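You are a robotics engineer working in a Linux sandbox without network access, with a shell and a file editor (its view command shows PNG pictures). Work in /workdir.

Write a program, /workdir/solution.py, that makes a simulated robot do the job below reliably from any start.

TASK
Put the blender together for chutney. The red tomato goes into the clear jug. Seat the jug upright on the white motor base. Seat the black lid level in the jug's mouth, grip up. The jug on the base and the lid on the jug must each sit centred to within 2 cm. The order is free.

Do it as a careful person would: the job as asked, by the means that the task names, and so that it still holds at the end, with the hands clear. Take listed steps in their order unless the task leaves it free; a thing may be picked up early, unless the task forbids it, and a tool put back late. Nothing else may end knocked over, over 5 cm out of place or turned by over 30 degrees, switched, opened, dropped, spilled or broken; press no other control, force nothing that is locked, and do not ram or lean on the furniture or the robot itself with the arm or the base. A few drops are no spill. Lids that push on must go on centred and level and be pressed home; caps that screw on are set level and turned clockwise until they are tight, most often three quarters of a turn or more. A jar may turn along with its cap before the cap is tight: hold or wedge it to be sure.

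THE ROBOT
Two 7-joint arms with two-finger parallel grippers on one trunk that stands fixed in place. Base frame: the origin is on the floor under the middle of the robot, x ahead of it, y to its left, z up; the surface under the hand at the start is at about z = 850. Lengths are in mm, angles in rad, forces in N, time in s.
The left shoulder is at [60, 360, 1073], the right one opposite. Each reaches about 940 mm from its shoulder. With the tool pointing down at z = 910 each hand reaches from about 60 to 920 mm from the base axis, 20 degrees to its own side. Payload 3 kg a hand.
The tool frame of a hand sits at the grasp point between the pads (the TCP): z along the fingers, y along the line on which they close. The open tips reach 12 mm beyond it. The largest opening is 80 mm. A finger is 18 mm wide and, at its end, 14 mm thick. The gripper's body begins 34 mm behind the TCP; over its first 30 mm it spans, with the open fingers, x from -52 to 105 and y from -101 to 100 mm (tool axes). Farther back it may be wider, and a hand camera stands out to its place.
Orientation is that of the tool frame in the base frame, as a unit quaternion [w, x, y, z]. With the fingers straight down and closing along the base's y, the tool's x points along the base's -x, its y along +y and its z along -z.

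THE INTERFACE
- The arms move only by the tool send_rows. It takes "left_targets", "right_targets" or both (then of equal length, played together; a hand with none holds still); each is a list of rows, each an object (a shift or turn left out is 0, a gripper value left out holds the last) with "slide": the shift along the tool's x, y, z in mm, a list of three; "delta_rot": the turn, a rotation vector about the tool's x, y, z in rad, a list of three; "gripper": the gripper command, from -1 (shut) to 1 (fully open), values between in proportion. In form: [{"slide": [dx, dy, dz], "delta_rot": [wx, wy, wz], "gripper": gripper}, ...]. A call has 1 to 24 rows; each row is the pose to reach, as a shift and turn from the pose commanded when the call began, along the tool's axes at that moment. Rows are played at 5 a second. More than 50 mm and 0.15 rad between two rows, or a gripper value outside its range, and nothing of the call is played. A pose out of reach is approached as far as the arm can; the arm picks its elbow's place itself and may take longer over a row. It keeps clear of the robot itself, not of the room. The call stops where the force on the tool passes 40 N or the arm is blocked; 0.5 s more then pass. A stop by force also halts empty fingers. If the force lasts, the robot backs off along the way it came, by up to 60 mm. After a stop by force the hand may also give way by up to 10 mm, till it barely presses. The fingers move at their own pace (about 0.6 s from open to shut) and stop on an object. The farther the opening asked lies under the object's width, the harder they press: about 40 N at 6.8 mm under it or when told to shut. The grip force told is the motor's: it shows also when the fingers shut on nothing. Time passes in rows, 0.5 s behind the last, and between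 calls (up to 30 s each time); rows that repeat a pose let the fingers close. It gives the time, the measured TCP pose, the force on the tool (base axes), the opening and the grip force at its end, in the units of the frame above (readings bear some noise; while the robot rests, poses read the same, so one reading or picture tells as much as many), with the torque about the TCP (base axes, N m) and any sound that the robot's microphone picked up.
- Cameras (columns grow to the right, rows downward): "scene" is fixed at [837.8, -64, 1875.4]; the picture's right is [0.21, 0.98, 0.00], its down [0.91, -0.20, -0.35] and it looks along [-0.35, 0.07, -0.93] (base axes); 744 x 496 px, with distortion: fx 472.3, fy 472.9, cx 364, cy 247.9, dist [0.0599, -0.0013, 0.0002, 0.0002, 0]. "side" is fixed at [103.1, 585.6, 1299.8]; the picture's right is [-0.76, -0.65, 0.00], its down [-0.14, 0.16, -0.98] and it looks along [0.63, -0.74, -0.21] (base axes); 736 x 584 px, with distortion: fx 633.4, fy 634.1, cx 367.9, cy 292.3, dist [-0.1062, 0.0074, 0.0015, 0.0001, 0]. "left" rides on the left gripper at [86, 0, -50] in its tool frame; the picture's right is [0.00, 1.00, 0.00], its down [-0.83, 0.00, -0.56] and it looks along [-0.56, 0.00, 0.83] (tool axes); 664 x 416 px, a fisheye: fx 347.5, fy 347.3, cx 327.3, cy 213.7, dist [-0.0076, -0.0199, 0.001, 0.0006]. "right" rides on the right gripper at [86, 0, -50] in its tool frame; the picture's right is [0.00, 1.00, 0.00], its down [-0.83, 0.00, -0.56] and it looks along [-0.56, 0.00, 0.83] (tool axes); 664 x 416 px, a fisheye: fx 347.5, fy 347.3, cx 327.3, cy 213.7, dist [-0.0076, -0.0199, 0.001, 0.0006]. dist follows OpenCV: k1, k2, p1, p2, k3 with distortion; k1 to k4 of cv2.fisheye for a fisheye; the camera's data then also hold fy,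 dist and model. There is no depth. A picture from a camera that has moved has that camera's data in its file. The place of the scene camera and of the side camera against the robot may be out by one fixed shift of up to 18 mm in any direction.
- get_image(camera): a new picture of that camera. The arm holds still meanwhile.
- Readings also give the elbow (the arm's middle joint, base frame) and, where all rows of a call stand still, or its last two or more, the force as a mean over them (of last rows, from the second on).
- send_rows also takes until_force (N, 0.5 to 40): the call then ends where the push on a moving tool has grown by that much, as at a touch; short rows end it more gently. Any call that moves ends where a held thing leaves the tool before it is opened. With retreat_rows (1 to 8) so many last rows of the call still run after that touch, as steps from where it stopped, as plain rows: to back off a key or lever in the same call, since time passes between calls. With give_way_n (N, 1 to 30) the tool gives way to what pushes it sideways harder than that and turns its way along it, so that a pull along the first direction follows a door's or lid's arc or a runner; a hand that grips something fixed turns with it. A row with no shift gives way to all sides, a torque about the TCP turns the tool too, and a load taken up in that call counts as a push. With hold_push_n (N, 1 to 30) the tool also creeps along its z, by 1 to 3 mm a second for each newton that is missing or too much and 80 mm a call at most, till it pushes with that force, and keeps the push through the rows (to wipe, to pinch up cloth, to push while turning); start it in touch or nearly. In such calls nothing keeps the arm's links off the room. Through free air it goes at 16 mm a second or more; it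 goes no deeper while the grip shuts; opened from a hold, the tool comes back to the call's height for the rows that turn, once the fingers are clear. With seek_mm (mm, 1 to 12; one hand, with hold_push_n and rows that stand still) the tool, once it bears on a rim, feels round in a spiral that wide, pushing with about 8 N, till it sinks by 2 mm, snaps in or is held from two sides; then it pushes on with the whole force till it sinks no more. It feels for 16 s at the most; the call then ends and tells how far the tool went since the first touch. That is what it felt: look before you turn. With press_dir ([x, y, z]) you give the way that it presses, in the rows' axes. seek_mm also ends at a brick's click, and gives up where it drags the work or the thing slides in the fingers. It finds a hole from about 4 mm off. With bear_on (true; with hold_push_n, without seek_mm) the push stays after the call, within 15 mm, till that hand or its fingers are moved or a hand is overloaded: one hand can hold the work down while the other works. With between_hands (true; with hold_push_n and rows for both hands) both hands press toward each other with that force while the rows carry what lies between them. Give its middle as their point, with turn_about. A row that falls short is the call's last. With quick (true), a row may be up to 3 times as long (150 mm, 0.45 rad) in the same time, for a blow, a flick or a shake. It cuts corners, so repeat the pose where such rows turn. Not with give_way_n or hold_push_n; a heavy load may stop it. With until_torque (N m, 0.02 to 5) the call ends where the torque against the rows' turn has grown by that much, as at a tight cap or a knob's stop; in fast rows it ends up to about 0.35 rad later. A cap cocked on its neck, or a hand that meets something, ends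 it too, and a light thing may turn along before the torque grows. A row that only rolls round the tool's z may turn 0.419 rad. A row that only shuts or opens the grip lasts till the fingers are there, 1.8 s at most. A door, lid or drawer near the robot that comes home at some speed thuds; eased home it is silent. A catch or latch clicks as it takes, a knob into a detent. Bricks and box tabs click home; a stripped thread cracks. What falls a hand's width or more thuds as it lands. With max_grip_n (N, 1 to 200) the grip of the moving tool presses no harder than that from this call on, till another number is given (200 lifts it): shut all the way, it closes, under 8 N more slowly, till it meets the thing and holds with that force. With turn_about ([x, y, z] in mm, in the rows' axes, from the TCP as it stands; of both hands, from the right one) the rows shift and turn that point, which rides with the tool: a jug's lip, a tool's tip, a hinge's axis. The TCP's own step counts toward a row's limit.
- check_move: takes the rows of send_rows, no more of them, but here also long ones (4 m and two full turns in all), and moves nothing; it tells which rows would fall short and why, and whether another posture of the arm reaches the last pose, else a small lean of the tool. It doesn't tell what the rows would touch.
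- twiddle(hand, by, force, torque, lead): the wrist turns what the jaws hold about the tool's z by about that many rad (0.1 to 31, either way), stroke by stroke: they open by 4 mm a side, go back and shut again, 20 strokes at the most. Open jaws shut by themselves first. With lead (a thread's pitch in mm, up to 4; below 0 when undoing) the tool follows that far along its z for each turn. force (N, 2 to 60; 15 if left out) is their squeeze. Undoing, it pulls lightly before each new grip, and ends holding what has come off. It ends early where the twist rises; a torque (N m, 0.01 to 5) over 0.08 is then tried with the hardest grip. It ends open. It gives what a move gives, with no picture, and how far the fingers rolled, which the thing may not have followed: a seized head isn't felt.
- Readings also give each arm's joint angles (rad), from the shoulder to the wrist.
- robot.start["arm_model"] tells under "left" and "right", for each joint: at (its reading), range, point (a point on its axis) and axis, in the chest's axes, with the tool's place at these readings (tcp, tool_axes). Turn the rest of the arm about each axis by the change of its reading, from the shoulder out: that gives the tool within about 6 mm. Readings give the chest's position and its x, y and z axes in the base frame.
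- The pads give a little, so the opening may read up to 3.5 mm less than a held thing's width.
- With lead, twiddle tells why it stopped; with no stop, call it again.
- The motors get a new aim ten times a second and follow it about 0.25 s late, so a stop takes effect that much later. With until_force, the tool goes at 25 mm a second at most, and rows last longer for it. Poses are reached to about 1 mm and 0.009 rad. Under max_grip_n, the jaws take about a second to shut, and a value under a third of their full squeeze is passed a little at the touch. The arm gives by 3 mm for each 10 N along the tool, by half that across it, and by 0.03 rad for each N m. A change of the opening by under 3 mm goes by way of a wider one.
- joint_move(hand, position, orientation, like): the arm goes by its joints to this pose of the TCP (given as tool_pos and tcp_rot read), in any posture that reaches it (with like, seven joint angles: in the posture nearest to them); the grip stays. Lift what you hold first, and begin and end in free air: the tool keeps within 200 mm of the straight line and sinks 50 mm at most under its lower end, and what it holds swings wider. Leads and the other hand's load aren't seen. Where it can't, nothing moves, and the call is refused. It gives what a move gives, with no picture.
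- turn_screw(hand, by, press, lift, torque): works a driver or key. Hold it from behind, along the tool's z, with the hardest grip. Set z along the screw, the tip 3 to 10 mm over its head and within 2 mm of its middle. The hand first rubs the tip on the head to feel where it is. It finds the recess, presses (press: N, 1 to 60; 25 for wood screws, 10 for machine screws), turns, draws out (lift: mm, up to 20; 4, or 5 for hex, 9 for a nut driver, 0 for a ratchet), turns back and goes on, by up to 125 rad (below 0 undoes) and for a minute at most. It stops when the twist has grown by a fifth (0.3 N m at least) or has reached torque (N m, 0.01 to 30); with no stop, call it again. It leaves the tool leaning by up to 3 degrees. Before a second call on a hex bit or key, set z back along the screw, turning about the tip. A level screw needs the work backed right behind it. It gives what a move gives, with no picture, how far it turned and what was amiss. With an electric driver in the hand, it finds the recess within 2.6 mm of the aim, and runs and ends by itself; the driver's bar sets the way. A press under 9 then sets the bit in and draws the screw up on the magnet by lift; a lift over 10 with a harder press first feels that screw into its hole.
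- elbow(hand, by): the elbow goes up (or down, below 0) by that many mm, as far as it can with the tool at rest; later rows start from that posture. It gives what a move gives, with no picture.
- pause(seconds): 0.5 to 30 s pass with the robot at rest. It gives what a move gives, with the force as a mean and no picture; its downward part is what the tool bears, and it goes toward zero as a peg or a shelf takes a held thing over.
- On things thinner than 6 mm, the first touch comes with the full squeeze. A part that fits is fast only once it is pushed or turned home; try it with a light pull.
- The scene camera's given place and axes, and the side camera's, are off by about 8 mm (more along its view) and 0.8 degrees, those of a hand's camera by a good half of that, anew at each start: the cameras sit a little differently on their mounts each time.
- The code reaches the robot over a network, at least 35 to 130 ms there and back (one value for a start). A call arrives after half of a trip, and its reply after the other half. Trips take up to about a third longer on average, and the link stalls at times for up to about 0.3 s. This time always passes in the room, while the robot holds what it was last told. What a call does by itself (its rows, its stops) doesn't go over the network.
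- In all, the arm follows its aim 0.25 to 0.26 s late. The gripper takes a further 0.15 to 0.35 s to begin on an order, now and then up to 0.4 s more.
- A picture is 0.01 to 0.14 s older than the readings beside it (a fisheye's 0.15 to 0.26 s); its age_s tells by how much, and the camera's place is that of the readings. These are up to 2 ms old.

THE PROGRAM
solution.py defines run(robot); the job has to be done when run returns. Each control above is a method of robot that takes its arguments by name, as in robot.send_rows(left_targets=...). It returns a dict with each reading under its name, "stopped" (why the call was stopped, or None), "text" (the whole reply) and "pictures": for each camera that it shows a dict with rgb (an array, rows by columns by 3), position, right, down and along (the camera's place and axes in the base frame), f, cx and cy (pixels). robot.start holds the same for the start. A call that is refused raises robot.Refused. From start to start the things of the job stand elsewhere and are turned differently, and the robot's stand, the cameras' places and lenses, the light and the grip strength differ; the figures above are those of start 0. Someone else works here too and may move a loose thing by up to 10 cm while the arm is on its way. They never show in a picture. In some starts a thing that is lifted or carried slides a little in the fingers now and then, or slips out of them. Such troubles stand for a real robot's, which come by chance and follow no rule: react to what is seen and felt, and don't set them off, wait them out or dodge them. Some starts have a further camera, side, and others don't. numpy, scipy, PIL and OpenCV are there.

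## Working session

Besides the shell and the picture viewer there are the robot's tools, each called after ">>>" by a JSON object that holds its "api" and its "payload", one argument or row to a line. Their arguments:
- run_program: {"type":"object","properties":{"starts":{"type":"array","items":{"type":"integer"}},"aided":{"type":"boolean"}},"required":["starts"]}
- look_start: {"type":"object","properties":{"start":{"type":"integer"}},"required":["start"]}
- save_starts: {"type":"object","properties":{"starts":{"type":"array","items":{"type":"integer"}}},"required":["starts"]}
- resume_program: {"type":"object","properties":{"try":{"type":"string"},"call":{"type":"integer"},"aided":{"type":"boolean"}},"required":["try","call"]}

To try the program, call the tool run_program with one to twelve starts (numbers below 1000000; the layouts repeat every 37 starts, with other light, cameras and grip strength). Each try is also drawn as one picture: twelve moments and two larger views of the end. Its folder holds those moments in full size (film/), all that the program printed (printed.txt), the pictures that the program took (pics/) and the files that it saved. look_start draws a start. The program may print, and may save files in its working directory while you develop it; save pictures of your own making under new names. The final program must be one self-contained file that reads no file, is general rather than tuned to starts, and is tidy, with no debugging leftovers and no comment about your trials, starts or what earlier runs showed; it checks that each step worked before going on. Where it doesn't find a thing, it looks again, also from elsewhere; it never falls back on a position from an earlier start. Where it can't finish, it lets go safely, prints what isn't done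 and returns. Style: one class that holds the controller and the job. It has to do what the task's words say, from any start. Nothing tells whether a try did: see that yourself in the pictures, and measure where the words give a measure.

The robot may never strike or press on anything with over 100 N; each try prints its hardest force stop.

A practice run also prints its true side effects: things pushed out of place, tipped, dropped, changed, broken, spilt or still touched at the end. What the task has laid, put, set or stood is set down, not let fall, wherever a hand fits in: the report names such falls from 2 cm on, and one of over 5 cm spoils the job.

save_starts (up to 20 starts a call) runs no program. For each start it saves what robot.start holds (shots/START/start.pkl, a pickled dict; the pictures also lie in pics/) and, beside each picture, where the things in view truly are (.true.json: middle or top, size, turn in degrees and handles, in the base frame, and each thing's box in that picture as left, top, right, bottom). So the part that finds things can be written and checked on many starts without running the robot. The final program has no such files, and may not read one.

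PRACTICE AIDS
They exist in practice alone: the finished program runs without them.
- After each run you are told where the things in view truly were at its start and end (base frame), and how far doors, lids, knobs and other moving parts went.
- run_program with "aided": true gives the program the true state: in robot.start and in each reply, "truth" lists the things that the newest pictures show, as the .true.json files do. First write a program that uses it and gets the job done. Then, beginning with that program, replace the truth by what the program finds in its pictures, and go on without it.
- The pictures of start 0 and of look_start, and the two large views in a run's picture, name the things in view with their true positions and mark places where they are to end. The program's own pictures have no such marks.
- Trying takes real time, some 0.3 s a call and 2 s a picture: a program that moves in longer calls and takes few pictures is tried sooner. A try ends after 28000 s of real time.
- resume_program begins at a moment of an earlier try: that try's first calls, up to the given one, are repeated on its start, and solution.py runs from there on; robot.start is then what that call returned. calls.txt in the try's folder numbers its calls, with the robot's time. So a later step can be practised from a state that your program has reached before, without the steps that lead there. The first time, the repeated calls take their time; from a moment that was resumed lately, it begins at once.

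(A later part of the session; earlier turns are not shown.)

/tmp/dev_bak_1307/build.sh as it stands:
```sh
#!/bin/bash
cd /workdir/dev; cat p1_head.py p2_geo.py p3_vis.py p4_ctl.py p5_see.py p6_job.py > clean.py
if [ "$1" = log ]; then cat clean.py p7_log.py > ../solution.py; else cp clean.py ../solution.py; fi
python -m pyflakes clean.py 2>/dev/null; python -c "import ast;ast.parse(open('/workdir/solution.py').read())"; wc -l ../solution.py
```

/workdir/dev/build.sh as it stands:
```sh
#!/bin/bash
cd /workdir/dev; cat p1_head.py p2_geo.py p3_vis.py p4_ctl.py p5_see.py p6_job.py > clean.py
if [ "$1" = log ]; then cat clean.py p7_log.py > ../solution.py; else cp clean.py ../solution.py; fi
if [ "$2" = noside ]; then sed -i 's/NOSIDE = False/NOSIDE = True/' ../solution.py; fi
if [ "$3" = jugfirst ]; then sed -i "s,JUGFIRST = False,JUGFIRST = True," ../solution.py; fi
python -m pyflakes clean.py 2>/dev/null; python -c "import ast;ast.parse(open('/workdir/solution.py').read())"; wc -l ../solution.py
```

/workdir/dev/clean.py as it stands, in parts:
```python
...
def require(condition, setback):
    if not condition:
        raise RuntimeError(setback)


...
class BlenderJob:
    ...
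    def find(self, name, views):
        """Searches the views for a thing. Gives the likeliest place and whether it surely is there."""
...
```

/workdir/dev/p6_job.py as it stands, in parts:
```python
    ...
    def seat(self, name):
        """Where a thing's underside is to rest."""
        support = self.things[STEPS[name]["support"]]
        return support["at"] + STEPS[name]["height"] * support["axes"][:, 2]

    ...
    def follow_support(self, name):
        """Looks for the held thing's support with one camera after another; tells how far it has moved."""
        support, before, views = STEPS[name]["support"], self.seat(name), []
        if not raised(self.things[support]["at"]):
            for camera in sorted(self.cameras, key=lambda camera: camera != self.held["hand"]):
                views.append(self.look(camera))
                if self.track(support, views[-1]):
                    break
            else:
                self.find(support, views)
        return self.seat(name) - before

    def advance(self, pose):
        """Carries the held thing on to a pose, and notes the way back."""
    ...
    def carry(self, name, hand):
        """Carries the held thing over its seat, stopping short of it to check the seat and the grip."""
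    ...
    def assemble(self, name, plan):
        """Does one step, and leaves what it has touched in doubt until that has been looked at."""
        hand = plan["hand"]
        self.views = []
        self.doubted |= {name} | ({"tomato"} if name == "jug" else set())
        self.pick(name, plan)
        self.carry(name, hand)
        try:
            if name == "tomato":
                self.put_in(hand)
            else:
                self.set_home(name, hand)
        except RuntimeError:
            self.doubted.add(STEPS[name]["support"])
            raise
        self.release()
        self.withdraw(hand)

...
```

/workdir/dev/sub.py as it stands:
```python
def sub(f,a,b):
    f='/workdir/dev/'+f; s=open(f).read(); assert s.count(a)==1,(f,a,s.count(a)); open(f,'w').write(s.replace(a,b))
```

```bash
cd /workdir/dev; cat p4_ctl.py
```

```text
class BlenderJob:
    """Drives the two arms and does the job."""

    def __init__(self, robot):
        self.robot, self.reading = robot, robot.start
        self.cameras = list(robot.start["pictures"])
        self.belief = first_belief()
        self.things, self.doubted, self.held = {}, set(THINGS), None
        self.tried = {name: [] for name in STEPS}
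        self.barred = {hand: [] for hand in HANDS}
        self.arms, self.roomy = {}, []
        chest, chest_axes = np.array(robot.start["chest position"]), np.array(robot.start["chest axes"])
        for hand in HANDS:
            model = robot.start["arm_model"][hand]
            low, high = np.array(model["range"]).T
            self.arms[hand] = dict(
                at=np.array(model["at"]), low=low, high=high,
                points=chest + np.array(model["point"]) @ chest_axes, axes=unit(np.array(model["axis"]) @ chest_axes),
                tcp=chest + np.array(model["tcp"]) @ chest_axes,
                tool=Rotation.from_matrix((np.array(model["tool_axes"]) @ chest_axes).T).as_matrix())
            centres, radii = body_spheres(self.arms[hand], self.joints(hand)[None])
            own_room = [self.shoulder(hand) - 150 * X, self.shoulder(hand), self.berth(hand)]
            self.roomy += [*np.column_stack([centres[0, :, :2], radii])] + [(*point[:2], 105) for point in own_room]
        self.views = [self.view_of(camera, picture) for camera, picture in robot.start["pictures"].items()]

    # ------------------------------------------------------------ readings and motion

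    def call(self, name, **arguments):
        try:
            reply = getattr(self.robot, name)(**arguments)
        except self.robot.Refused as refusal:
            raise RuntimeError(f"the robot refused: {refusal}") from refusal
        if "clock" in reply:
            self.reading = reply
        return reply

    def joints(self, hand):
        return np.array(self.reading[f"{hand}_joint angles"], float)

    def shoulder(self, hand):
        return self.arms[hand]["points"][0]

    def berth(self, hand):
        """The pose in which a hand waits out of the way, its camera on the counter."""
        return make_pose(self.shoulder(hand) * [1, 0.95, 0] + [400, 0, COUNTER + 470], np.pi)

    def frame(self, hand):
        """The measured TCP and tool axes."""
        w, x, y, z = self.reading[f"{hand}_tcp_rot"]
        return np.array(self.reading[f"{hand}_tool_pos"], float), Rotation.from_quat([x, y, z, w]).as_matrix()

    def pose(self, hand):
        return pose_of(*self.frame(hand))

    def distance(self, hand, pose):
        return np.linalg.norm(self.frame(hand)[0] - pose[:3])

    def opening(self, hand):
        return self.reading[f"{hand}_opening"]

    def holding(self):
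        """Whether the thing that the fingers took still keeps them apart."""
        return self.opening(self.held["hand"]) > STEPS[self.held["name"]]["widths"][0]

    def send(self, hand, poses, **options):
        """Plays these poses as rows; tells whether they were stopped."""
        point, axes = self.frame(hand)
        twists = Rotation.from_matrix(axes.T @ tool_axes(poses)).as_rotvec()
        rows = [{"slide": slide.tolist(), "delta_rot": twist.tolist()}
                for slide, twist in zip((poses[:, :3] - point) @ axes, twists)]
        stopped = self.call("send_rows", **{f"{hand}_targets": rows}, **options)["stopped"]
        if self.held:
            require(self.holding(), f"the {self.held['name']} slipped out of the fingers")
        return bool(stopped)

    def confirm(self, hand, goal, stopped):
        """Checks that a hand has got to a pose; if not, later plans keep away from that pose."""
        if stopped or self.distance(hand, goal) > 10:
            self.barred[hand].append(goal)
            raise RuntimeError(f"the {hand} hand did not get to {goal[:3].round()}")

    def span(self, hand, goal):
        start = self.pose(hand)
        way = goal - start
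        way[3] = wrap(way[3])
        return start, way

    def move(self, hand, goal, step=36.0):
        """Goes to a pose in a straight line, easing in and out."""
        for _ in range(8):
            start, way = self.span(hand, goal)
            length = max(np.linalg.norm(way[:3]), 330 * np.abs(way[3:]).sum()) / step
            pieces = max(1, np.ceil(length / 18))
            pace = np.array([0.3, 0.7] + [1] * int(length / pieces) + [0.6, 0.25, 0, 0])
            stopped = self.send(hand, start + np.outer(np.cumsum(pace) / pace.sum() / pieces, way))
            if stopped or pieces == 1:
                break
        self.confirm(hand, goal, stopped)

    def lift(self, hand, height, step=GENTLE):
        self.move(hand, shifted(self.pose(hand), height * Z), step)

    def feel(self, hand, goal, step=3.0):
        """Creeps toward a pose; tells whether the tool met something on the way."""
        for _ in range(8):
            start, way = self.span(hand, goal)
            count = max(1, int(np.ceil(np.linalg.norm(way[:3]) / step)))
            shares = np.minimum(np.arange(1, min(count + 2, 24) + 1) / count, 1)
            if self.send(hand, start + np.outer(shares, way), until_force=3.5):
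                return True
            if shares[-1] == 1:
                break
        return False

    def bear(self, hand, force):
        """From a touch, sinks or eases off until the tool presses down with this force."""
        for _ in range(8):
            missing = force - self.call("pause", seconds=1.0)[f"{hand}_contact_force"][2]
            if abs(missing) < 2 + 0.1 * force:
                break
            self.send(hand, np.array([shifted(self.pose(hand), -np.clip(missing / 2.5, -3.5, 3.5) * Z)] * 3))

    def grip(self, hand, opening, force=200):
        rows = [{"gripper": opening / 40 - 1}] * (7 if force < 200 else 3)
        self.call("send_rows", **{f"{hand}_targets": rows}, max_grip_n=force)

    def swing(self, plan):
        """Goes by the joints, through free air, to the first pose of a plan."""
        hand, pose, stopped = plan["hand"], plan["route"][0], True
        x, y, z, w = Rotation.from_matrix(tool_axes(pose)).as_quat()
        with suppress(RuntimeError):
            stopped = self.call("joint_move", hand=hand, position=pose[:3].tolist(),
                                orientation=[w, x, y, z], like=plan["joints"].tolist())["stopped"]
        self.confirm(hand, pose, stopped)

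    # ------------------------------------------------------------ planning

    def columns(self, without=()):
        """The known things as upright cylinders (x, y, radius, top)."""
        found = []
        for name, thing in self.things.items():
            for reach, radius, top in COLUMNS[name] if name not in without else []:
                x, y, z = thing["at"] + reach * thing["axes"][:, 0]
                found.append((x, y, radius, z + top))
        return np.array(found).reshape(-1, 4)

    def ceiling(self):
        """A height that nothing on the counter passes."""
        return self.columns()[:, 3].max(initial=COUNTER + 250)

    def strain(self, hand, joints, columns, room, load=None):
        """The cost of postures: near things, the waiting hand or joint limits, or outside the room known free."""
        arm, berth = self.arms[hand], self.berth(OTHER[hand])
        centres, radii = body_spheres(arm, joints, load)
        gap = clearance(centres, radii, columns).min(1, initial=100)
        for *centre, radius in WAITING_SPHERES:
            apart = np.linalg.norm(centres - berth[:3] - tool_axes(berth) @ centre, axis=-1)
            gap = np.minimum(gap, (apart - radii - radius).min(1))
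        bulk = slice(FINGER_SPHERES, len(HAND_SPHERES) + len(ARM_RADII))
        height = (centres[:, bulk, 2] - radii[bulk]).min(1) - COUNTER
        leeway = np.repeat([45, 26, 13], [len(HAND_SPHERES), len(ARM_RADII), len(radii) - bulk.stop])
        beyond = (((centres[..., :2] @ COMPASS.T - room).max(2) + radii) / leeway).max(1)
        slack = np.minimum(joints - arm["low"], arm["high"] - joints).min(1)
        excess = [(28 - gap) / 12, (22 - height) / 8, beyond, (0.5 - slack) / 0.22, (1 - joints[:, 3]) / 0.2]
        return np.sum(np.maximum(excess, 0) ** 3, 0)

    def seeds(self, hand, poses, swivel):
        """Postures from which to solve for these poses, the elbow swung aside by swivel."""
        arm = self.arms[hand]
        sense = np.sign(arm["axes"][:, 2])
        aim = bearing(poses[:, :3] - self.shoulder(hand))
        rest_turn = bearing(arm["tcp"] - self.shoulder(hand)) - pose_of(arm["tcp"], arm["tool"])[3]
        joints = np.tile([0, 0.3, 0, 1.7, 0, 1.2, 0], (len(poses), 1))
        joints[:, 0], joints[:, 2] = (aim + swivel) * sense[0], -swivel * sense[2]
        middle = (arm["low"][6] + arm["high"][6]) / 2
        joints[:, 6] = middle + wrap(arm["at"][6] + (poses[:, 3] - aim + rest_turn) * sense[6] - middle)
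        return np.clip(joints, arm["low"], arm["high"])

    def stretch(self, hand, poses):
        """How far the arm must stretch for these poses, as a share of its length."""
        fingers = tool_axes(poses)[..., 2]
        aim = poses[..., :3] - 207 * fingers - self.shoulder(hand)
        along = np.sum(aim * fingers, -1)
        across = np.linalg.norm(aim - along[..., None] * fingers, axis=-1)
        return np.hypot(along, across - 88) / 718

    def plan(self, hand, routes, costs, legs, best=None):
        """Plays routes (n, poses, 6) on the arm model; gives the best plan, or the one passed in.

        legs holds for each leg its obstacles and, route by route, the spheres that ride in the tool
        frame. An empty hand swings to the first pose in a posture of choice; a full one is there.
        """
        arm, now, limit = self.arms[hand], self.joints(hand), best["cost"] if best else WORST_COST
        discs = np.vstack([self.roomy, self.columns()[:, :3]])
        room = (discs[:, :2] @ COMPASS.T + discs[:, 2:]).max(0)
        for pose in self.barred[hand]:
            apart = np.concatenate([(routes - pose)[..., :3] / 70, wrap(routes - pose)[..., 3:] / (30 * DEG)], -1)
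            costs = costs + 8 * np.exp(-np.sum(apart ** 2, -1)).max(1)
        index = np.flatnonzero((self.stretch(hand, routes).max(1) < 1) & (costs < limit))
        if not len(index):
            return best
        if self.held:
            entry, worst = np.tile(now, (len(index), 1)), np.zeros(len(index))
        else:
            index, swivel = np.repeat(index, 3), np.tile([-0.9, 0, 0.9], len(index))
            first = routes[index, 0]
            entry = follow(arm, self.seeds(hand, first, swivel), first[:, :3], tool_axes(first), 12)
            worst = np.max([self.strain(hand, now + share * (entry - now), self.columns(), room)
                            for share in np.linspace(0.15, 1, 7)], 0)
        joints, ways = entry, np.diff(routes, axis=1)
        for leg, (columns, loads) in enumerate(legs):
            way = ways[index, leg]
            length = max(np.linalg.norm(way[:, :3], axis=1).max() / 45, np.abs(way[:, 3:]).max() * 4)
            for share in np.linspace(0, 1, int(length) + 2)[1:]:
                pose = routes[index, leg] + share * ways[index, leg]
                joints = follow(arm, joints, pose[:, :3], tool_axes(pose), 3)
                missed = np.linalg.norm(forward(arm, joints)[0] - pose[:, :3], axis=1) > 3
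                strain = self.strain(hand, joints, columns, room, None if loads is None else loads[index])
                worst = np.maximum(worst, strain + WORST_COST * missed)
                fair = worst + costs[index] < limit
                if not fair.any():
                    return best
                index, joints, entry, worst = index[fair], joints[fair], entry[fair], worst[fair]
        total = worst + costs[index] + 0.03 * np.abs(entry - now).sum(1)
        k = np.argmin(total)
        return dict(hand=hand, route=routes[index[k]], joints=entry[k], cost=total[k]) if total[k] < limit else best

    def plan_visit(self, hands, poses, costs):
        """Plans a swing to the best of these poses that lies high over the counter."""
        best, costs = None, costs + WORST_COST * (poses[:, 2] < self.ceiling() + 60)
        for hand in hands:
            best = self.plan(hand, np.stack([poses] * 2, 1), costs, [(self.columns(), None)], best)
        require(best, "no free way through the air")
        return best

    def park(self, hand):
        if self.distance(hand, self.berth(hand)) > 20:
            self.swing(self.plan_visit([hand], self.berth(hand)[None], np.zeros(1)))

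    def begin(self, plan):
        """Parks the other hand and swings to the start of a plan."""
        self.park(OTHER[plan["hand"]])
        self.swing(plan)

    def grasps(self, name, lean):
        """The poses with this lean in which the fingers can take a thing, and their costs."""
        thing, yaw, side, costs = self.things[name], np.arange(0, 360, 15) * DEG, 0, 0
        if name == "tomato":
            offset = TOMATO_GRIP * Z
        elif name == "lid":
            tip_depth, tip_lead = 12 * np.cos(lean) + 9 * np.sin(lean), max(12 * np.sin(lean) - 9 * np.cos(lean), 0)
            offset = (LID_TOP + max(tip_depth, -6 - finger_depth(lean, 52)) - 4) * Z - tip_lead / 2 * heading(yaw)
        else:
            facet, side = grid(np.arange(1.5, WALL_FACETS - 1, 0.5), [-1, 1])
            handle = bearing(thing["axes"][:, 0])
            wall = handle + 2 * np.pi * facet / WALL_FACETS
            yaw = wall - side * np.pi / 2
            offset = (WALL_RADIUS * heading(wall) - 3 * np.sin(lean) * heading(yaw)
                      + (JUG_HEIGHT - min(18, finger_depth(lean, 16) - 1.5)) * Z)
            on_a_ridge, handle_unseen = facet % 1 == 0, np.minimum((wrap(yaw - handle) / (65 * DEG)) ** 4, 2.5)
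            costs = 4 * on_a_ridge + handle_unseen
        costs = costs + shunning(yaw, self.tried[name]) + ((lean - STEPS[name]["lean"]) / (28 * DEG)) ** 2
        point = thing["at"] + righting(thing["axes"]).inv().apply(offset)
        return make_pose(point, yaw, lean, -side * WALL_TAPER), costs

    def plan_step(self, hand, name, foot, axes, grasps, costs, best=None):
        """Plans to take a thing in one of these grasps to its seat, turning it on the way if that helps.

        The route runs through: back from the grasp, above it, the grasp, lifted, over the seat, placed.
        """
        support, seat = STEPS[name]["support"], self.seat(name)
        top = self.things[support]["at"][2] + max(column[2] for column in COLUMNS[support])
        leans = grasps[:1, 4]
        if name == "tomato":
            seat[2] = top - TOMATO_GRIP - finger_depth(0, 0)
            leans = np.array([35, 50] if raised(self.things[support]["at"]) else [0, 25]) * DEG
        index, change, headroom, lean = grid(range(len(grasps)), np.arange(-120, 121, 10 if self.held else 20) * DEG,
                                             [14, 26, 115] if self.held else [30, 120], leans)
        grasp, costs = grasps[index.astype(int)], costs[index.astype(int)]
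        offset = (turn(Z, change) @ (grasp[:, :3] - foot)[..., None])[..., 0]
        placed = make_pose(seat + offset, grasp[:, 3] + change, lean, grasp[:, 5])
        over = shifted(placed, (top + headroom - seat[2])[:, None] * Z)
        above = at_height(grasp, np.maximum(over[:, 2:3], grasp[:, 2:3] + 50))
        back = shifted(above, -40 * tool_axes(grasp)[..., 2])
        routes = np.stack([back, above, grasp, at_height(grasp, over[:, 2:3]), over, placed], 1)
        loads = np.tile(LOADS[name].astype(float), (len(grasp), 1, 1))
        loads[..., :3] = (foot + LOADS[name][:, :3] @ axes.T - grasp[:, None, :3]) @ tool_axes(grasp)
        others = self.columns([name, "tomato"])
        legs = [(others, None)] * 3 + [(others, loads), (self.columns([name, "tomato", support]), None)]
        costs = costs + 0.15 * np.abs(change) + np.abs(headroom - 28) / 40 + 4 * (lean - leans[0])
        begin = 2 if self.held else 0
        return self.plan(hand, routes[:, begin:], costs, legs[begin:], best)

    def choose(self, name):
        """The best hand, grasp and route for a step; None if there is no way."""
        thing, best = self.things[name], None
        for lean in LEANS[LEANS <= STEPS[name]["steepest"]]:
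            for hand in HANDS:
                best = self.plan_step(hand, name, thing["at"], thing["axes"], *self.grasps(name, lean), best)
        return best
```

```bash
cd /workdir/dev; cat p5_see.py; cat p7_log.py; cat x2.py
```

```text
    # ------------------------------------------------------------ seeing

    def view_of(self, camera, picture, spheres=()):
        """A picture made ready for use, with the robot's own parts and these spheres blanked out."""
        spheres = list(spheres)
        for hand in HANDS:
            if hand == camera:
                point, axes = self.frame(hand)
                spheres += [(*point + axes @ [0, side * (self.opening(hand) / 2 + y), z], radius)
                            for side in (-1, 1) for y, z, radius in FINGER_MASK]
            else:
                centres, radii = body_spheres(self.arms[hand], self.joints(hand)[None])
                spheres += list(np.column_stack([centres[0], radii]))
        return make_view(camera, picture, np.array(spheres))

    def look(self, camera, past_load=True):
        load = [(*self.load()[0] + 20 * Z, SHADOWS[self.held["name"]])] if self.held and past_load else []
        return self.view_of(camera, self.call("get_image", camera=camera)["pictures"][camera], load)

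    def true_up(self, view):
        """Corrects a view by what is known of its camera's mount."""
        eye, axes = view["given"]
        view["mount"] = self.belief[0][SLOTS[view["camera"]]]
        view["axes"] = axes @ Rotation.from_rotvec(-view["mount"][3:]).as_matrix()
        view["eye"] = eye - view["axes"] @ view["mount"][:3]

    def blur(self, view, point):
        """How far a point seen in this view may be out, from what is not known of the mount."""
        slot, effect = SLOTS[view["camera"]], mount_effect(view, point)
        return np.sqrt(np.diag(effect @ self.belief[1][slot, slot] @ effect.T).max())

    def measure(self, name, view, foot, axes, reach):
        """Fits a standing thing to a view, within about reach of this pose; None if it isn't there."""
        self.true_up(view)
        blur, up, seen_as = self.blur(view, foot), raised(foot), guise(name, foot)
        tilt = 0.04 if up and name != "tomato" else 1e-4
        spin = 0.1 if name in HANDLES else 1e-4
        parts = OUTLINES[seen_as] + HANDLES.get(name, [])
        foot, axes = hunt(view, parts, foot, axes, foot, (reach + blur, reach + blur, blur + 4 * up, tilt, tilt, spin))
        found = fit(view, parts, foot, axes, (40, 40, 40, tilt, tilt, spin))
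        between_fingers = np.linalg.norm(foot - view["eye"]) < 150
        return found if found["match"] > MATCHES[seen_as] * (0.6 if between_fingers else 1) else None

    def keep(self, name, belief, axes):
        self.belief = belief
        self.things[name] = dict(axes=axes)
        for other, thing in self.things.items():
            thing["at"] = belief[0][SLOTS[other]]

    def expect(self, name, foot, axes):
        """Notes where a thing should now stand, until a look confirms it."""
        self.keep(name, renewed(self.belief, name, foot), righting(axes).as_matrix() @ axes)
        self.doubted.add(name)

    def track(self, name, view):
        """Finds a standing thing again near its known place; tells whether it is there."""
        thing = self.things[name]
        found = self.measure(name, view, thing["at"], thing["axes"], 7)
        if found is None:
            return False
        moved = renewed(self.belief, name, [*found["at"][:2], thing["at"][2]])
        for belief in [moved] if raised(thing["at"]) else [self.belief, moved]:
            if belief := fused(belief, name, view, found):
                self.keep(name, belief, found["axes"])
                return True
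        return False

    def sight(self, name, hand):
        """Looks whether a thing still stands where it did; other things in view help to true up the camera."""
        view = self.look(hand)
        for other in ("base", "jug", "lid"):
            covered = other == "base" and raised(self.things["jug"]["at"])
            if other != name and other not in self.doubted and not covered and not raised(self.things[other]["at"]):
                self.track(other, view)
        return self.track(name, view)

    def likely_places(self, name, views, floor):
        """The places on a level where most views agree that the thing shows."""
        xs, ys = np.arange(100, 1150, CELL), np.arange(-1000, 1000, CELL)
        feet = np.stack(np.broadcast_arrays(xs[:, None], ys, floor), -1)
        parts, votes = OUTLINES[guise(name, feet[0, 0])], 0
        for view in views:
            self.true_up(view)
            score = np.array([likeness(view, parts, row, UPRIGHT, 4, 16) for row in feet], np.float32)
            size = 2 * int(1 + 1.5 * self.blur(view, feet.mean((0, 1))) / CELL) + 1
            disc = cv2.getStructuringElement(cv2.MORPH_ELLIPSE, (size, size))
            votes = votes + np.maximum(cv2.dilate(score, disc), 0) ** 2
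        votes, places = cv2.GaussianBlur(votes, (0, 0), 1), []
        for _ in range(3):
            places.append(feet.reshape(-1, 3)[np.argmax(votes)])
            votes[np.linalg.norm(feet - places[-1], axis=-1) < 70] = 0
        return places

    def facing(self, name, views, foot):
        """A thing's axes, by the side on which its handle shows."""
        if name not in HANDLES:
            return UPRIGHT
        turns, votes = turn(Z, np.arange(0, 360, 4) * DEG), 0
        for view in views:
            spread = [4 + self.blur(view, foot)] * 2 + [0] * 4
            seen, _ = hunt(view, OUTLINES[guise(name, foot)], foot, UPRIGHT, foot, spread)
            votes = votes + np.maximum(likeness(view, HANDLES[name], np.tile(seen, (90, 1)), turns, 6), 0) ** 2
        return turns[np.argmax(votes)]

    def find(self, name, views):
        """Searches the views for a thing. Gives the likeliest place and whether it surely is there."""
        guesses = []
        for floor in [COUNTER, self.seat(name)[2]] if self.tried.get(name) else [COUNTER]:
            for foot in self.likely_places(name, views, floor):
                axes = self.facing(name, views, foot)
                fits = [(view, self.measure(name, view, foot, axes, 5)) for view in views]
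                fits = sorted((pair for pair in fits if pair[1]), key=lambda pair: np.trace(pair[1]["doubt"]))
                belief, used = renewed(self.belief, name, foot), []
                for view, found in fits:
                    if better := fused(belief, name, view, found):
                        belief = better
                        used.append(dict(found, camera=view["camera"]))
                guesses.append((sum(found["match"] for found in used), foot, belief, used))
        _, foot, belief, used = max(guesses, key=lambda guess: guess[0])
        sure = len(used) > 1 and (name not in STEPS or any(found["camera"] in HANDS for found in used))
        if sure:
            self.keep(name, belief, used[0]["axes"])
        return foot, sure

    def inspect(self, target, tried, slant=0.0):
        """Looks down at a point with a hand's camera, at about this slant and from a side not yet tried."""
        yaw, lean, distance = grid(np.arange(0, 360, 30) * DEG, np.arange(-10, 81, 15) * DEG, range(320, 680, 70))
        axes = tool_axes(make_pose(target, yaw, lean))
        points = target - axes @ HAND_EYE - distance[:, None] * (axes @ HAND_SIGHT)
        askew = np.arccos(-axes[:, 2] @ HAND_SIGHT) - slant
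        costs = (askew / (20 * DEG)) ** 2 + (distance - 320) / 100 + 3 * shunning(yaw, tried)
        plan = self.plan_visit(HANDS, make_pose(points, yaw, lean), costs)
        tried.append(plan["route"][0, 3])
        self.begin(plan)
        self.views.append(self.look(plan["hand"]))
        return self.views[-1]

    def examine(self, name):
        """Looks closely, from two sides if need be, whether a thing is where it is thought to be."""
        foot, tried, found = self.things[name]["at"], [], False
        slant = 40 * DEG if name == "lid" and raised(foot) else 0.0
        for _ in range(2):
            found |= self.track(name, self.inspect(foot + 0.7 * COLUMNS[name][0][2] * Z, tried, slant))
            if found and (not raised(foot) or self.seated(name)):
                break
        return found

    def search(self, name):
        """Searches the counter for a thing, looking again from elsewhere; tells whether it was found."""
        tried, hint = [], None
        for look in range(2 if name in BYSTANDERS else LOOKS):
            if look == 1:
                for hand in HANDS:
                    self.park(hand)
                self.views += [self.look(camera) for camera in self.cameras]
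            elif look > 1:
                across = self.shoulder(HANDS[look // 2 % 2]) * [0, 0.6, 0] + [680, 0, COUNTER]
                with suppress(RuntimeError):
                    self.inspect(across if look % 2 else hint, tried)
            hint, sure = self.find(name, self.views[-6:])
            if sure and (not raised(self.things[name]["at"]) or self.examine(name)):
                return True
        return False

    def survey(self):
        """Makes sure of each thing whose place is in doubt; tells whether the job's things were all found."""
        for name in [name for name in THINGS if name in self.doubted]:
            known = name in self.things
            if known and name == "tomato" and raised(self.things[name]["at"]):
                self.expect(name, self.seat(name), UPRIGHT)
            if not (known and self.examine(name) or self.search(name) or name in BYSTANDERS):
                print(f"The {name} is nowhere to be seen standing.")
                return False
            self.doubted.remove(name)
        return True


# ---- development logging (not part of the final program)
import pickle, time, functools
np.set_printoptions(suppress=True, linewidth=220, precision=1)
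LOG = open('log.txt', 'w'); PICS = []; TRUTH = {}; NCALL = [0]; NOSIDE = False; JUGFIRST = False
def log(*a): print(*a, file=LOG); LOG.flush()
def true_pose(name):
    T = TRUTH
    try:
        if name == 'tomato': return np.array(T['tomato']['centre']) - 26 * Z, Z
        if name == 'jug':
            a, b = np.array(T['blender jug_top']['top']), np.array(T["blender jug's rim_top"]['top']); u = unit(b - a); return a - 22 * u, u
        if name == 'lid': return np.array(T['blender lid']['centre']) - 19 * Z, None
        if name == 'base': return np.array(T["blender's base_top"]['top']) - 150 * Z, Z
    except KeyError: pass
def err(name, at, axes):
    t = true_pose(name); s = f'{at} tilt{axes[:2, 2] / DEG}'
    if t: s += f' ERR {at - t[0]}' + (f' {(axes[:2, 2] - t[1][:2]) / DEG}' if t[1] is not None else f" truetilt {TRUTH['blender lid']['tilt']}")
    return s
_fit = fit; LAST = {}
def fit(*a):
    LAST['g'] = LAST.get('f'); LAST['f'] = _fit(*a); return LAST['f']
class Logged(BlenderJob):
    def call(s, name, **a):
        NCALL[0] += 1
        try: r = super().call(name, **a)
        except RuntimeError as e: log('    REFUSED', name, e, a if name == 'joint_move' else ''); raise
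        for t in r.get('truth', []): TRUTH[t['name'] + ('_top' if 'top' in t else '')] = t
        if name == 'get_image':
            c = a['camera']; PICS.append(dict(cam=c, pic=r['pictures'][c], truth=dict(TRUTH), read={k: v for k, v in s.reading.items() if k not in ('pictures', 'truth', 'text', 'arm_model')}, belief=s.belief, held=s.held and dict(s.held), things={k: dict(v) for k, v in s.things.items()}))
            log(f'    #{NCALL[0]} pic {len(PICS) - 1} {c}')
        else:
            h = a.get('hand') or ('left' if 'left_targets' in a else 'right' if 'right_targets' in a else s.held['hand'])
            p = s.pose(h); heard = r.get('heard') or r.get('sound') or ''
            log(f"    #{NCALL[0]} {name[:5]}{'F' if 'until_force' in a else ''} {h[0]} t{r['clock']:.0f} {p[:3]} {p[3:] / DEG} F{r[h + '_contact_force']} op{r[h + '_opening']} {(r['stopped'] or '')[:90]} {heard}")
        return r
    def track(s, name, view):
        ok = super().track(name, view); t = s.things[name]
        log(f"  track {name} {view['camera']} {ok} m{LAST['f']['match']:.2f}", err(name, t['at'], t['axes']) if ok else ''); return ok
    def find(s, name, views):
        t0 = time.time(); r = super().find(name, views)
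        log(f"  find {name} {len(views)} views {r} {time.time() - t0:.1f}s", err(name, s.things[name]['at'], s.things[name]['axes']) if r[1] else ''); return r
    def watch(s):
        r = super().watch()
        if s.held['name'] != 'tomato': log(f"  watch m{max(LAST['f']['match'], LAST['g']['match']):.2f} (stay {LAST['g']['match']:.2f})", err(s.held['name'], *r))
        return r
    def choose(s, name):
        t0 = time.time(); p = None if JUGFIRST and name == 'tomato' and not raised(s.things['jug']['at']) else super().choose(name)
        if p is None: log('NOPLAN', name); return p
        r = p['route']
        log(f"PLAN {name} {p['hand']} cost {p['cost']:.1f} {r[2, 3:] / DEG} -> {r[-1, 3:] / DEG} {time.time() - t0:.1f}s"); return p
    def recover(s):
        import sys; log('SETBACK', sys.exc_info()[1]); super().recover()
def run(robot):
    for t in robot.start.get('truth', []): TRUTH[t['name'] + ('_top' if 'top' in t else '')] = t
    if NOSIDE: robot.start['pictures'].pop('side', None)
    j = Logged(robot); log('cameras', j.cameras)
    try: j.run()
    finally:
        log('END t', j.reading['clock'], j.undone()); pickle.dump(PICS, open('pics.pkl', 'wb'))


class Exp(Logged):
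    done = set()
    def fake(s, key, name, size):
        if key in s.done: return
        s.done.add(key)
        rng = np.random.default_rng(int(s.things['tomato']['at'][0]) + len(s.done))
        for _ in range(50):
            d = size * heading(np.array(rng.uniform(0, 6.28)))
            at = s.things[name]['at'] + d
            if clearance((at + 20 * Z)[None, None], np.array([COLUMNS[name][0][1]]), s.columns([name, 'tomato'])).min() > 15 and d[0] < 20: break
        log('FAKE', key, d); print('fake', key, d.round())
        s.belief[0][SLOTS[name]] += d
        if name == 'jug' and raised(s.things['tomato']['at']): s.belief[0][SLOTS['tomato']] += d
    def choose(s, name):
        if name != 'lid': s.fake('pick ' + name, name, 85)
        return super().choose(name)
    def carry(s, name, hand):
        if name != 'lid': s.fake('carry ' + name, STEPS[name]['support'], 85)
        return super().carry(name, hand)
Logged = Exp
```

```bash
cd /workdir/runs; ls | tail -60 | tr '\n' ' '; echo; for d in 02[4-9]_*; do f=$d/log.txt; [ -f $f ] || continue; python3 - "$f" <<'E'
import sys,re
L=open(sys.argv[1]).read().split('\n')
cur=None; out=[]
held=False
for i,l in enumerate(L):
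    if l.startswith('PLAN'): cur=l.split()[1]; n=i
    m=re.match(r'  track (base|jug) (\w+) (True|False) m([\d.]+)',l)
    if m and cur=='jug' and m.group(1)=='base':
        out.append(m.group(2)[0:2]+('+' if m.group(3)=='True' else '-')+m.group(4))
    if l.startswith('  find base') and cur=='jug': out.append('FIND'+l[11:60])
print(sys.argv[1].split('/')[0], ' '.join(out))
E
done
```

```text
022_start15 022_start18 022_start19 022_start27 022_start73 023_start19 024_start12 024_start14 024_start15 024_start18 024_start19 024_start21 024_start27 024_start31 024_start35 024_start36 024_start7 024_start73 025_start200 025_start201 025_start202 025_start203 025_start204 025_start205 025_start206 025_start207 025_start208 025_start209 025_start210 025_start211 027_start212 027_start213 027_start214 027_start215 027_start216 027_start217 027_start218 027_start219 027_start220 027_start221 027_start222 027_start223 028_start224 028_start225 028_start226 028_start227 028_start228 028_start229 028_start230 028_start231 028_start232 028_start233 028_start234 028_start235 029_start17 029_start2 029_start25 029_start28 029_start36 029_start9 
024_start12 ri+1.00 ri-0.00 ri-0.00 ri+0.60
024_start14 ri+0.99 ri-0.00 ri-0.00 ri+0.75
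024_start15 ri+1.00 ri-0.53 ri-0.00 ri+0.96
024_start18 ri+1.00 ri-0.00 ri-0.00 ri-0.56 sc+0.92
024_start19 ri+0.99 ri-0.00 ri-0.00 ri-0.50 sc+0.97
024_start21 ri+1.00 ri-0.00 ri-0.00 ri-0.57 sc+0.93
024_start27 ri+1.00 ri-0.37 ri-0.00 ri-0.55 sc-0.26 le-0.00 si-0.32 FIND 4 views (array([ 418., -676.,  850.]), False) 1.
024_start31 ri+0.99 ri+0.84 ri-0.00 ri+1.00
024_start35 ri-0.00 ri-0.00 ri-0.00 ri+1.00
024_start36 ri+1.00 ri-0.00 ri-0.00 ri+0.71
024_start7 ri-0.57 ri-0.00 ri-0.00 ri-0.57 sc+1.00
024_start73 ri+1.00 ri-0.00 ri-0.00 ri+0.80
025_start200 ri+1.00 ri-0.22 ri-0.00 ri+0.89
025_start201 ri+0.99 ri-0.00 ri-0.00 ri+0.63
025_start202 ri-0.00 ri-0.00 ri-0.00 ri-0.44 sc+1.00
025_start203 ri+1.00 ri-0.00 ri-0.00 ri+0.63
025_start204 ri+0.99 ri-0.00 ri-0.00 ri+0.63
025_start205 ri+0.99 ri+0.75 ri-0.01 ri+0.78
025_start206 ri+1.00 ri-0.00 ri-0.00 ri+0.68
025_start207 ri-0.11 ri-0.00 ri-0.00 ri-0.41 sc+0.82
025_start208 ri-0.56 ri-0.00 ri-0.00 ri+1.00 ri+1.00 ri-0.12 ri-0.00 ri+0.86
025_start209 ri-0.56 ri-0.00 ri-0.00 ri+0.62
025_start210 ri+1.00 ri-0.00 ri-0.00 ri+0.98
025_start211 ri+1.00 ri-0.00 ri-0.00 ri-0.57 sc+0.98
027_start212 ri+1.00 ri-0.51 ri-0.10 ri+0.67
027_start213 ri+1.00 ri-0.00 ri-0.00 ri+0.66
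027_start214 ri+0.99 ri-0.33 ri-0.00 ri-0.52 sc+0.80
027_start215 ri+1.00 ri+1.00 ri-0.18 ri+0.80
027_start216 ri+0.99 ri-0.00 ri-0.00 ri+1.00 ri-0.00 ri-0.00 ri-0.00 ri+1.00
027_start217 ri+1.00 ri-0.00 ri-0.00 ri+0.74
027_start218 ri+0.99 ri-0.00 ri-0.00 ri+0.74
027_start219 
027_start220 ri-0.00 ri-0.00 ri-0.00 ri+1.00
027_start221 ri+1.00 ri-0.00 ri-0.00 ri+0.75
027_start222 ri+0.99 ri-0.12 ri-0.00 ri+0.74
027_start223 ri+1.00 ri-0.00 ri-0.00 ri+1.00
028_start224 ri+1.00 ri-0.00 ri-0.00 ri+0.77
028_start225 ri-0.00 ri-0.00 ri-0.00 ri+0.82
028_start226 ri-0.10 ri-0.00 ri-0.00 ri+0.76
028_start227 ri+1.00 ri-0.00 ri-0.00 ri+0.71
028_start228 ri+1.00 ri-0.00 ri-0.00 ri+0.82
028_start229 ri-0.55 ri-0.00 ri-0.00 ri+0.82
028_start230 ri-0.53 ri-0.00 ri-0.00 ri+0.98 ri+1.00 ri-0.59 ri-0.00 ri+1.00
028_start231 ri-0.42 ri-0.00 ri-0.00 ri-0.38 sc+0.96
028_start232 ri+1.00 ri-0.00 ri-0.00 ri-0.37 sc+0.96
028_start233 ri+1.00 ri-0.00 ri-0.00 ri+0.75
028_start234 ri+1.00 ri-0.00 ri-0.00 ri-0.55 sc+0.93
028_start235 ri-0.58 ri-0.00 ri-0.00 ri-0.50 sc+0.98
029_start17 ri-0.00 ri+1.00 ri-0.00 ri-0.00 ri-0.00 ri-0.17 sc-0.20 le-0.11 FIND 3 views (array([ 856., -250.,  850.]), True) 2.0 ri+0.81
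029_start2 ri-0.00 ri+1.00 ri+1.00 ri-0.00 ri-0.00 ri+1.00 ri-0.00 ri-0.00 ri-0.00 ri-0.12 sc-0.16 le-0.00 FIND 3 views (array([ 874., -280.,  850.]), True) 1.4 ri+0.93
029_start25 ri+0.99 ri+1.00 ri-0.00 ri-0.00 ri-0.00 ri-0.15 sc-0.16 le-0.34 FIND 3 views (array([ 892., -208.,  850.]), True) 1.8 ri+0.84
029_start28 ri-0.00 ri+1.00 ri+1.00 ri-0.00 ri-0.00 ri-0.20 sc-0.11 le-0.18 FIND 3 views (array([ 856., -220.,  850.]), True) 1.4 ri+0.71
029_start36 ri-0.50 ri+0.99 ri+1.00 ri-0.00 ri-0.00 ri-0.03 sc-0.12 le-0.00 FIND 3 views (array([ 418., -724.,  850.]), False) 1. ri-0.23 ri-0.12 FIND 2 views (array([ 418., -718.,  850.]), True) 0.9 ri+0.99 ri+1.00 ri-0.00 ri-0.00 ri-0.56 sc-0.48 le-0.00 FIND 3 views (array([ 418., -718.,  850.]), False) 1.
029_start9 ri-0.00 ri+1.00 ri-0.00 ri-0.00 ri-0.00 ri-0.16 sc-0.11 le-0.16 FIND 3 views (array([ 850., -238.,  850.]), True) 1.5 ri-0.53 sc+1.00
```

```bash
cd /workdir/dev; python3 - <<'E'
from sub import sub
sub('p6_job.py', '''            else:
                self.find(support, views)
        return self.seat(name) - before
''', '''            else:
                hint, sure = self.find(support, views)
                near = np.linalg.norm(hint - self.things[support]["at"]) < 30
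                require(sure or near, f"the {support} is no longer where it was")
        return self.seat(name) - before
''')
sub('p6_job.py', '''        self.carry(name, hand)
        try:
            if name == "tomato":
''', '''        try:
            self.carry(name, hand)
            if name == "tomato":
''')
E
cat sm.py; ./build.sh log x jugfirst
```

```text
"""sm.py run-prefix: short summary of logs"""
import sys,glob,re,numpy as np
for d in sorted(sum([glob.glob(f'/workdir/runs/{a}*') for a in sys.argv[1:]],[])):
    L=open(d+'/log.txt').read().split('\n'); out=[]; ms={}; er={}
    cur=''
    for l in L:
        if l.startswith('PLAN'): cur=l.split()[1]; out.append(re.sub(r'\s+',' ',l[5:]).replace(' cost','').replace('right','R').replace('left','L').rsplit(' ',1)[0])
        elif l.startswith('SETBACK') or l.startswith('END'): out.append(l)
        elif 'find' in l and 'False' in l: out.append('nofind:'+l.split()[1])
        elif l.startswith('  watch'):
            ms.setdefault(cur,[]).append(float(l.split()[1][1:]))
            m=re.search(r'ERR \[(.*?)\]',l)
            if m: er.setdefault(cur,[]).append(np.linalg.norm([float(v) for v in m.group(1).split()]))
        elif 'stopped' in l and 'send_F' not in l: out.append('STOP'+l[3:8]+l[l.index('stopped')+7:][:70])
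    n=sum('send_F' in l and 'stopped' in l for l in L)
    print(d.split('/')[-1],'side' if 'side' in L[0] else 'noside','touches',n,{k:(min(v),round(max(er.get(k,[0])),1)) for k,v in ms.items()}); print('    ',' | '.join(out))
1240 ../solution.py
```

>>> {"api": "run_program", "payload": {
  "starts": [1,5,14,27],
  "aided": true
}}

```text
start 1: the program ran to its end; ended at 141 s after 83 calls; force stops 0; side effects: none; picture: runs/030_start1/film.png
truly, at the start (base frame, mm): tomato middle [784.0, 233.0, 876.0]; blender jug top [623.0, 91.0, 872.0], turned 0.0 degrees; blender jug middle [648.0, 91.0, 953.0], turned 0.0 degrees; blender's base top [903.0, -245.0, 1000.0], turned 21.0 degrees; blender lid middle [683.0, -227.0, 869.0], turned 86.0 degrees; blender jug's rim top [623.0, 91.0, 1055.0], turned 90.0 degrees; blender speed dial middle [817.0, -279.0, 935.0], turned to 0.0 degrees (shut 0.0, open 120.0); blender drive middle [903.0, -245.0, 996.0], turned to -0.0 degrees (shut 0.0, open 180.0)
truly, at the end (base frame, mm): tomato middle [784.0, 233.0, 876.0]; blender jug top [903.0, -245.0, 1022.0], turned 38.0 degrees; blender jug middle [922.0, -230.0, 1103.0], turned 38.0 degrees; blender's base top [903.0, -245.0, 1000.0], turned 21.0 degrees; blender lid middle [683.0, -227.0, 869.0], turned 86.0 degrees; blender jug's rim top [903.0, -245.0, 1205.0], turned 128.0 degrees
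truly, parts that move: blender speed dial turns from 0 (shut) to 120 (open) degrees: 0 at the start, 0 to 0 on the way, 0 at the end; blender drive turns from 0 (shut) to 180 (open) degrees: -0 at the start, -0 to -0 on the way, -0 at the end; kettle lid turns from 0 (shut) to 82 (open) degrees: -0 at the start, -0 to -0 on the way, -0 at the end; kettle switch turns from 0 (shut) to 14 (open) degrees: 0 at the start, 0 to 0 on the way, 0 at the end; kitchen scale tare button slides from 0 (shut) to 2 (open) mm: -0 at the start, -0 to -0 on the way, -0 at the end; timer dial turns from 0 (shut) to 355 (open) degrees: 0 at the start, 0 to 0 on the way, 0 at the end
Setback: the jug is no longer where it was.
Setback: no hand can bring the tomato to its place.
Setback: no hand can bring the tomato to its place.
Setback: no hand can bring the tomato to its place.
Setback: no hand can bring the tomato to its place.
Setback: no hand can bring the tomato to its place.
Setback: no hand can bring the tomato to its place.
Setback: no hand can bring the tomato to its place.
Setback: no hand can bring the tomato to its place.
Setback: no hand can bring the tomato to its place.
Setback: no hand can bring the tomato to its place.
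Not done: the tomato is not seen in its place with the jug.
Not done: the lid is not seen in its place with the jug.

start 5: the program ran to its end; ended at 242 s after 137 calls; force stops 0; side effects: none; picture: runs/030_start5/film.png
truly, at the start (base frame, mm): tomato middle [671.0, 220.0, 876.0]; blender jug top [651.0, -22.0, 872.0], turned 0.0 degrees; blender jug middle [676.0, -22.0, 953.0], turned 0.0 degrees; blender's base top [873.0, -262.0, 1000.0], turned -96.0 degrees; blender lid middle [651.0, -257.0, 869.0], turned 158.0 degrees; blender jug's rim top [651.0, -22.0, 1055.0], turned 90.0 degrees; blender drive middle [873.0, -262.0, 996.0], turned to -0.0 degrees (shut 0.0, open 180.0)
truly, at the end (base frame, mm): tomato middle [869.0, -264.0, 1048.0]; blender jug top [873.0, -262.0, 1022.0], turned 21.0 degrees; blender jug middle [897.0, -253.0, 1103.0], turned 21.0 degrees; blender's base top [873.0, -262.0, 1000.0], turned -96.0 degrees; blender lid middle [874.0, -266.0, 1212.0], turned 175.0 degrees; blender jug's rim top [873.0, -262.0, 1205.0], turned 111.0 degrees
truly, parts that move: blender drive turns from 0 (shut) to 180 (open) degrees: -0 at the start, -0 to -0 on the way, -0 at the end; blender speed dial turns from 0 (shut) to 120 (open) degrees: 0 at the start, 0 to 0 on the way, 0 at the end; kettle lid turns from 0 (shut) to 82 (open) degrees: -0 at the start, -0 to -0 on the way, -0 at the end; kettle switch turns from 0 (shut) to 14 (open) degrees: 0 at the start, 0 to 0 on the way, 0 at the end; kitchen scale tare button slides from 0 (shut) to 2 (open) mm: -0 at the start, -0 to -0 on the way, -0 at the end; timer dial turns from 0 (shut) to 355 (open) degrees: 0 at the start, 0 to 0 on the way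, 0 at the end
Setback: the jug slid in the fingers.
The blender is put together.

start 14: the program ran to its end; ended at 213 s after 116 calls; force stops 0; side effects: none; picture: runs/030_start14/film.png
truly, at the start (base frame, mm): tomato middle [531.0, 214.0, 876.0]; blender jug top [609.0, 39.0, 872.0], turned 0.0 degrees; blender jug middle [634.0, 39.0, 953.0], turned 0.0 degrees; blender's base top [819.0, -249.0, 1000.0], turned -32.0 degrees; blender lid middle [611.0, -221.0, 869.0], turned -86.0 degrees; blender jug's rim top [609.0, 39.0, 1055.0], turned 90.0 degrees
truly, at the end (base frame, mm): tomato middle [821.0, -248.0, 1048.0]; blender jug top [818.0, -249.0, 1022.0], turned 23.0 degrees; blender jug middle [841.0, -239.0, 1103.0], turned 23.0 degrees; blender's base top [819.0, -249.0, 1000.0], turned -32.0 degrees; blender lid middle [818.0, -247.0, 1212.0], turned -86.0 degrees; blender jug's rim top [818.0, -249.0, 1205.0], turned 113.0 degrees
truly, parts that move: blender drive turns from 0 (shut) to 180 (open) degrees: -0 at the start, -0 to -0 on the way, -0 at the end; blender speed dial turns from 0 (shut) to 120 (open) degrees: 0 at the start, 0 to 0 on the way, 0 at the end; kettle lid turns from 0 (shut) to 82 (open) degrees: -0 at the start, -0 to -0 on the way, -0 at the end; kettle switch turns from 0 (shut) to 14 (open) degrees: 0 at the start, 0 to 0 on the way, 0 at the end; kitchen scale tare button slides from 0 (shut) to 2 (open) mm: -0 at the start, -0 to -0 on the way, -0 at the end; timer dial turns from 0 (shut) to 355 (open) degrees: 0 at the start, 0 to 0 on the way, 0 at the end
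The blender is put together.

start 27: the program ran to its end; ended at 193 s after 103 calls; force stops 0; side effects: none; picture: runs/030_start27/film.png
truly, at the start (base frame, mm): tomato middle [640.0, -359.0, 876.0]; blender jug top [454.0, -431.0, 872.0], turned -45.0 degrees; blender jug middle [472.0, -449.0, 953.0], turned -45.0 degrees; blender's base top [417.0, -677.0, 1000.0], turned -51.0 degrees; blender lid middle [283.0, -551.0, 869.0], turned -45.0 degrees; blender jug's rim top [454.0, -431.0, 1055.0], turned 45.0 degrees; blender drive middle [417.0, -677.0, 996.0], turned to -0.0 degrees (shut 0.0, open 180.0); blender speed dial middle [358.0, -605.0, 935.0], turned to 0.0 degrees (shut 0.0, open 120.0)
truly, at the end (base frame, mm): tomato middle [415.0, -674.0, 1048.0]; blender jug top [417.0, -676.0, 1022.0], turned -45.0 degrees; blender jug middle [435.0, -694.0, 1103.0], turned -45.0 degrees; blender's base top [417.0, -677.0, 1000.0], turned -51.0 degrees; blender lid middle [414.0, -678.0, 1212.0], turned -45.0 degrees; blender jug's rim top [417.0, -676.0, 1205.0], turned 45.0 degrees; kettle lid middle [767.0, -506.0, 1065.0], turned to -0.0 degrees (shut 0.0, open 82.0)
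truly, parts that move: blender drive turns from 0 (shut) to 180 (open) degrees: -0 at the start, -0 to -0 on the way, -0 at the end; blender speed dial turns from 0 (shut) to 120 (open) degrees: 0 at the start, 0 to 0 on the way, 0 at the end; kettle lid turns from 0 (shut) to 82 (open) degrees: -0 at the start, -0 to -0 on the way, -0 at the end; kettle switch turns from 0 (shut) to 14 (open) degrees: 0 at the start, 0 to 0 on the way, 0 at the end; kitchen scale tare button slides from 0 (shut) to 2 (open) mm: -0 at the start, -0 to -0 on the way, -0 at the end; timer dial turns from 0 (shut) to 355 (open) degrees: 0 at the start, 0 to 0 on the way, 0 at the end
The blender is put together.
```

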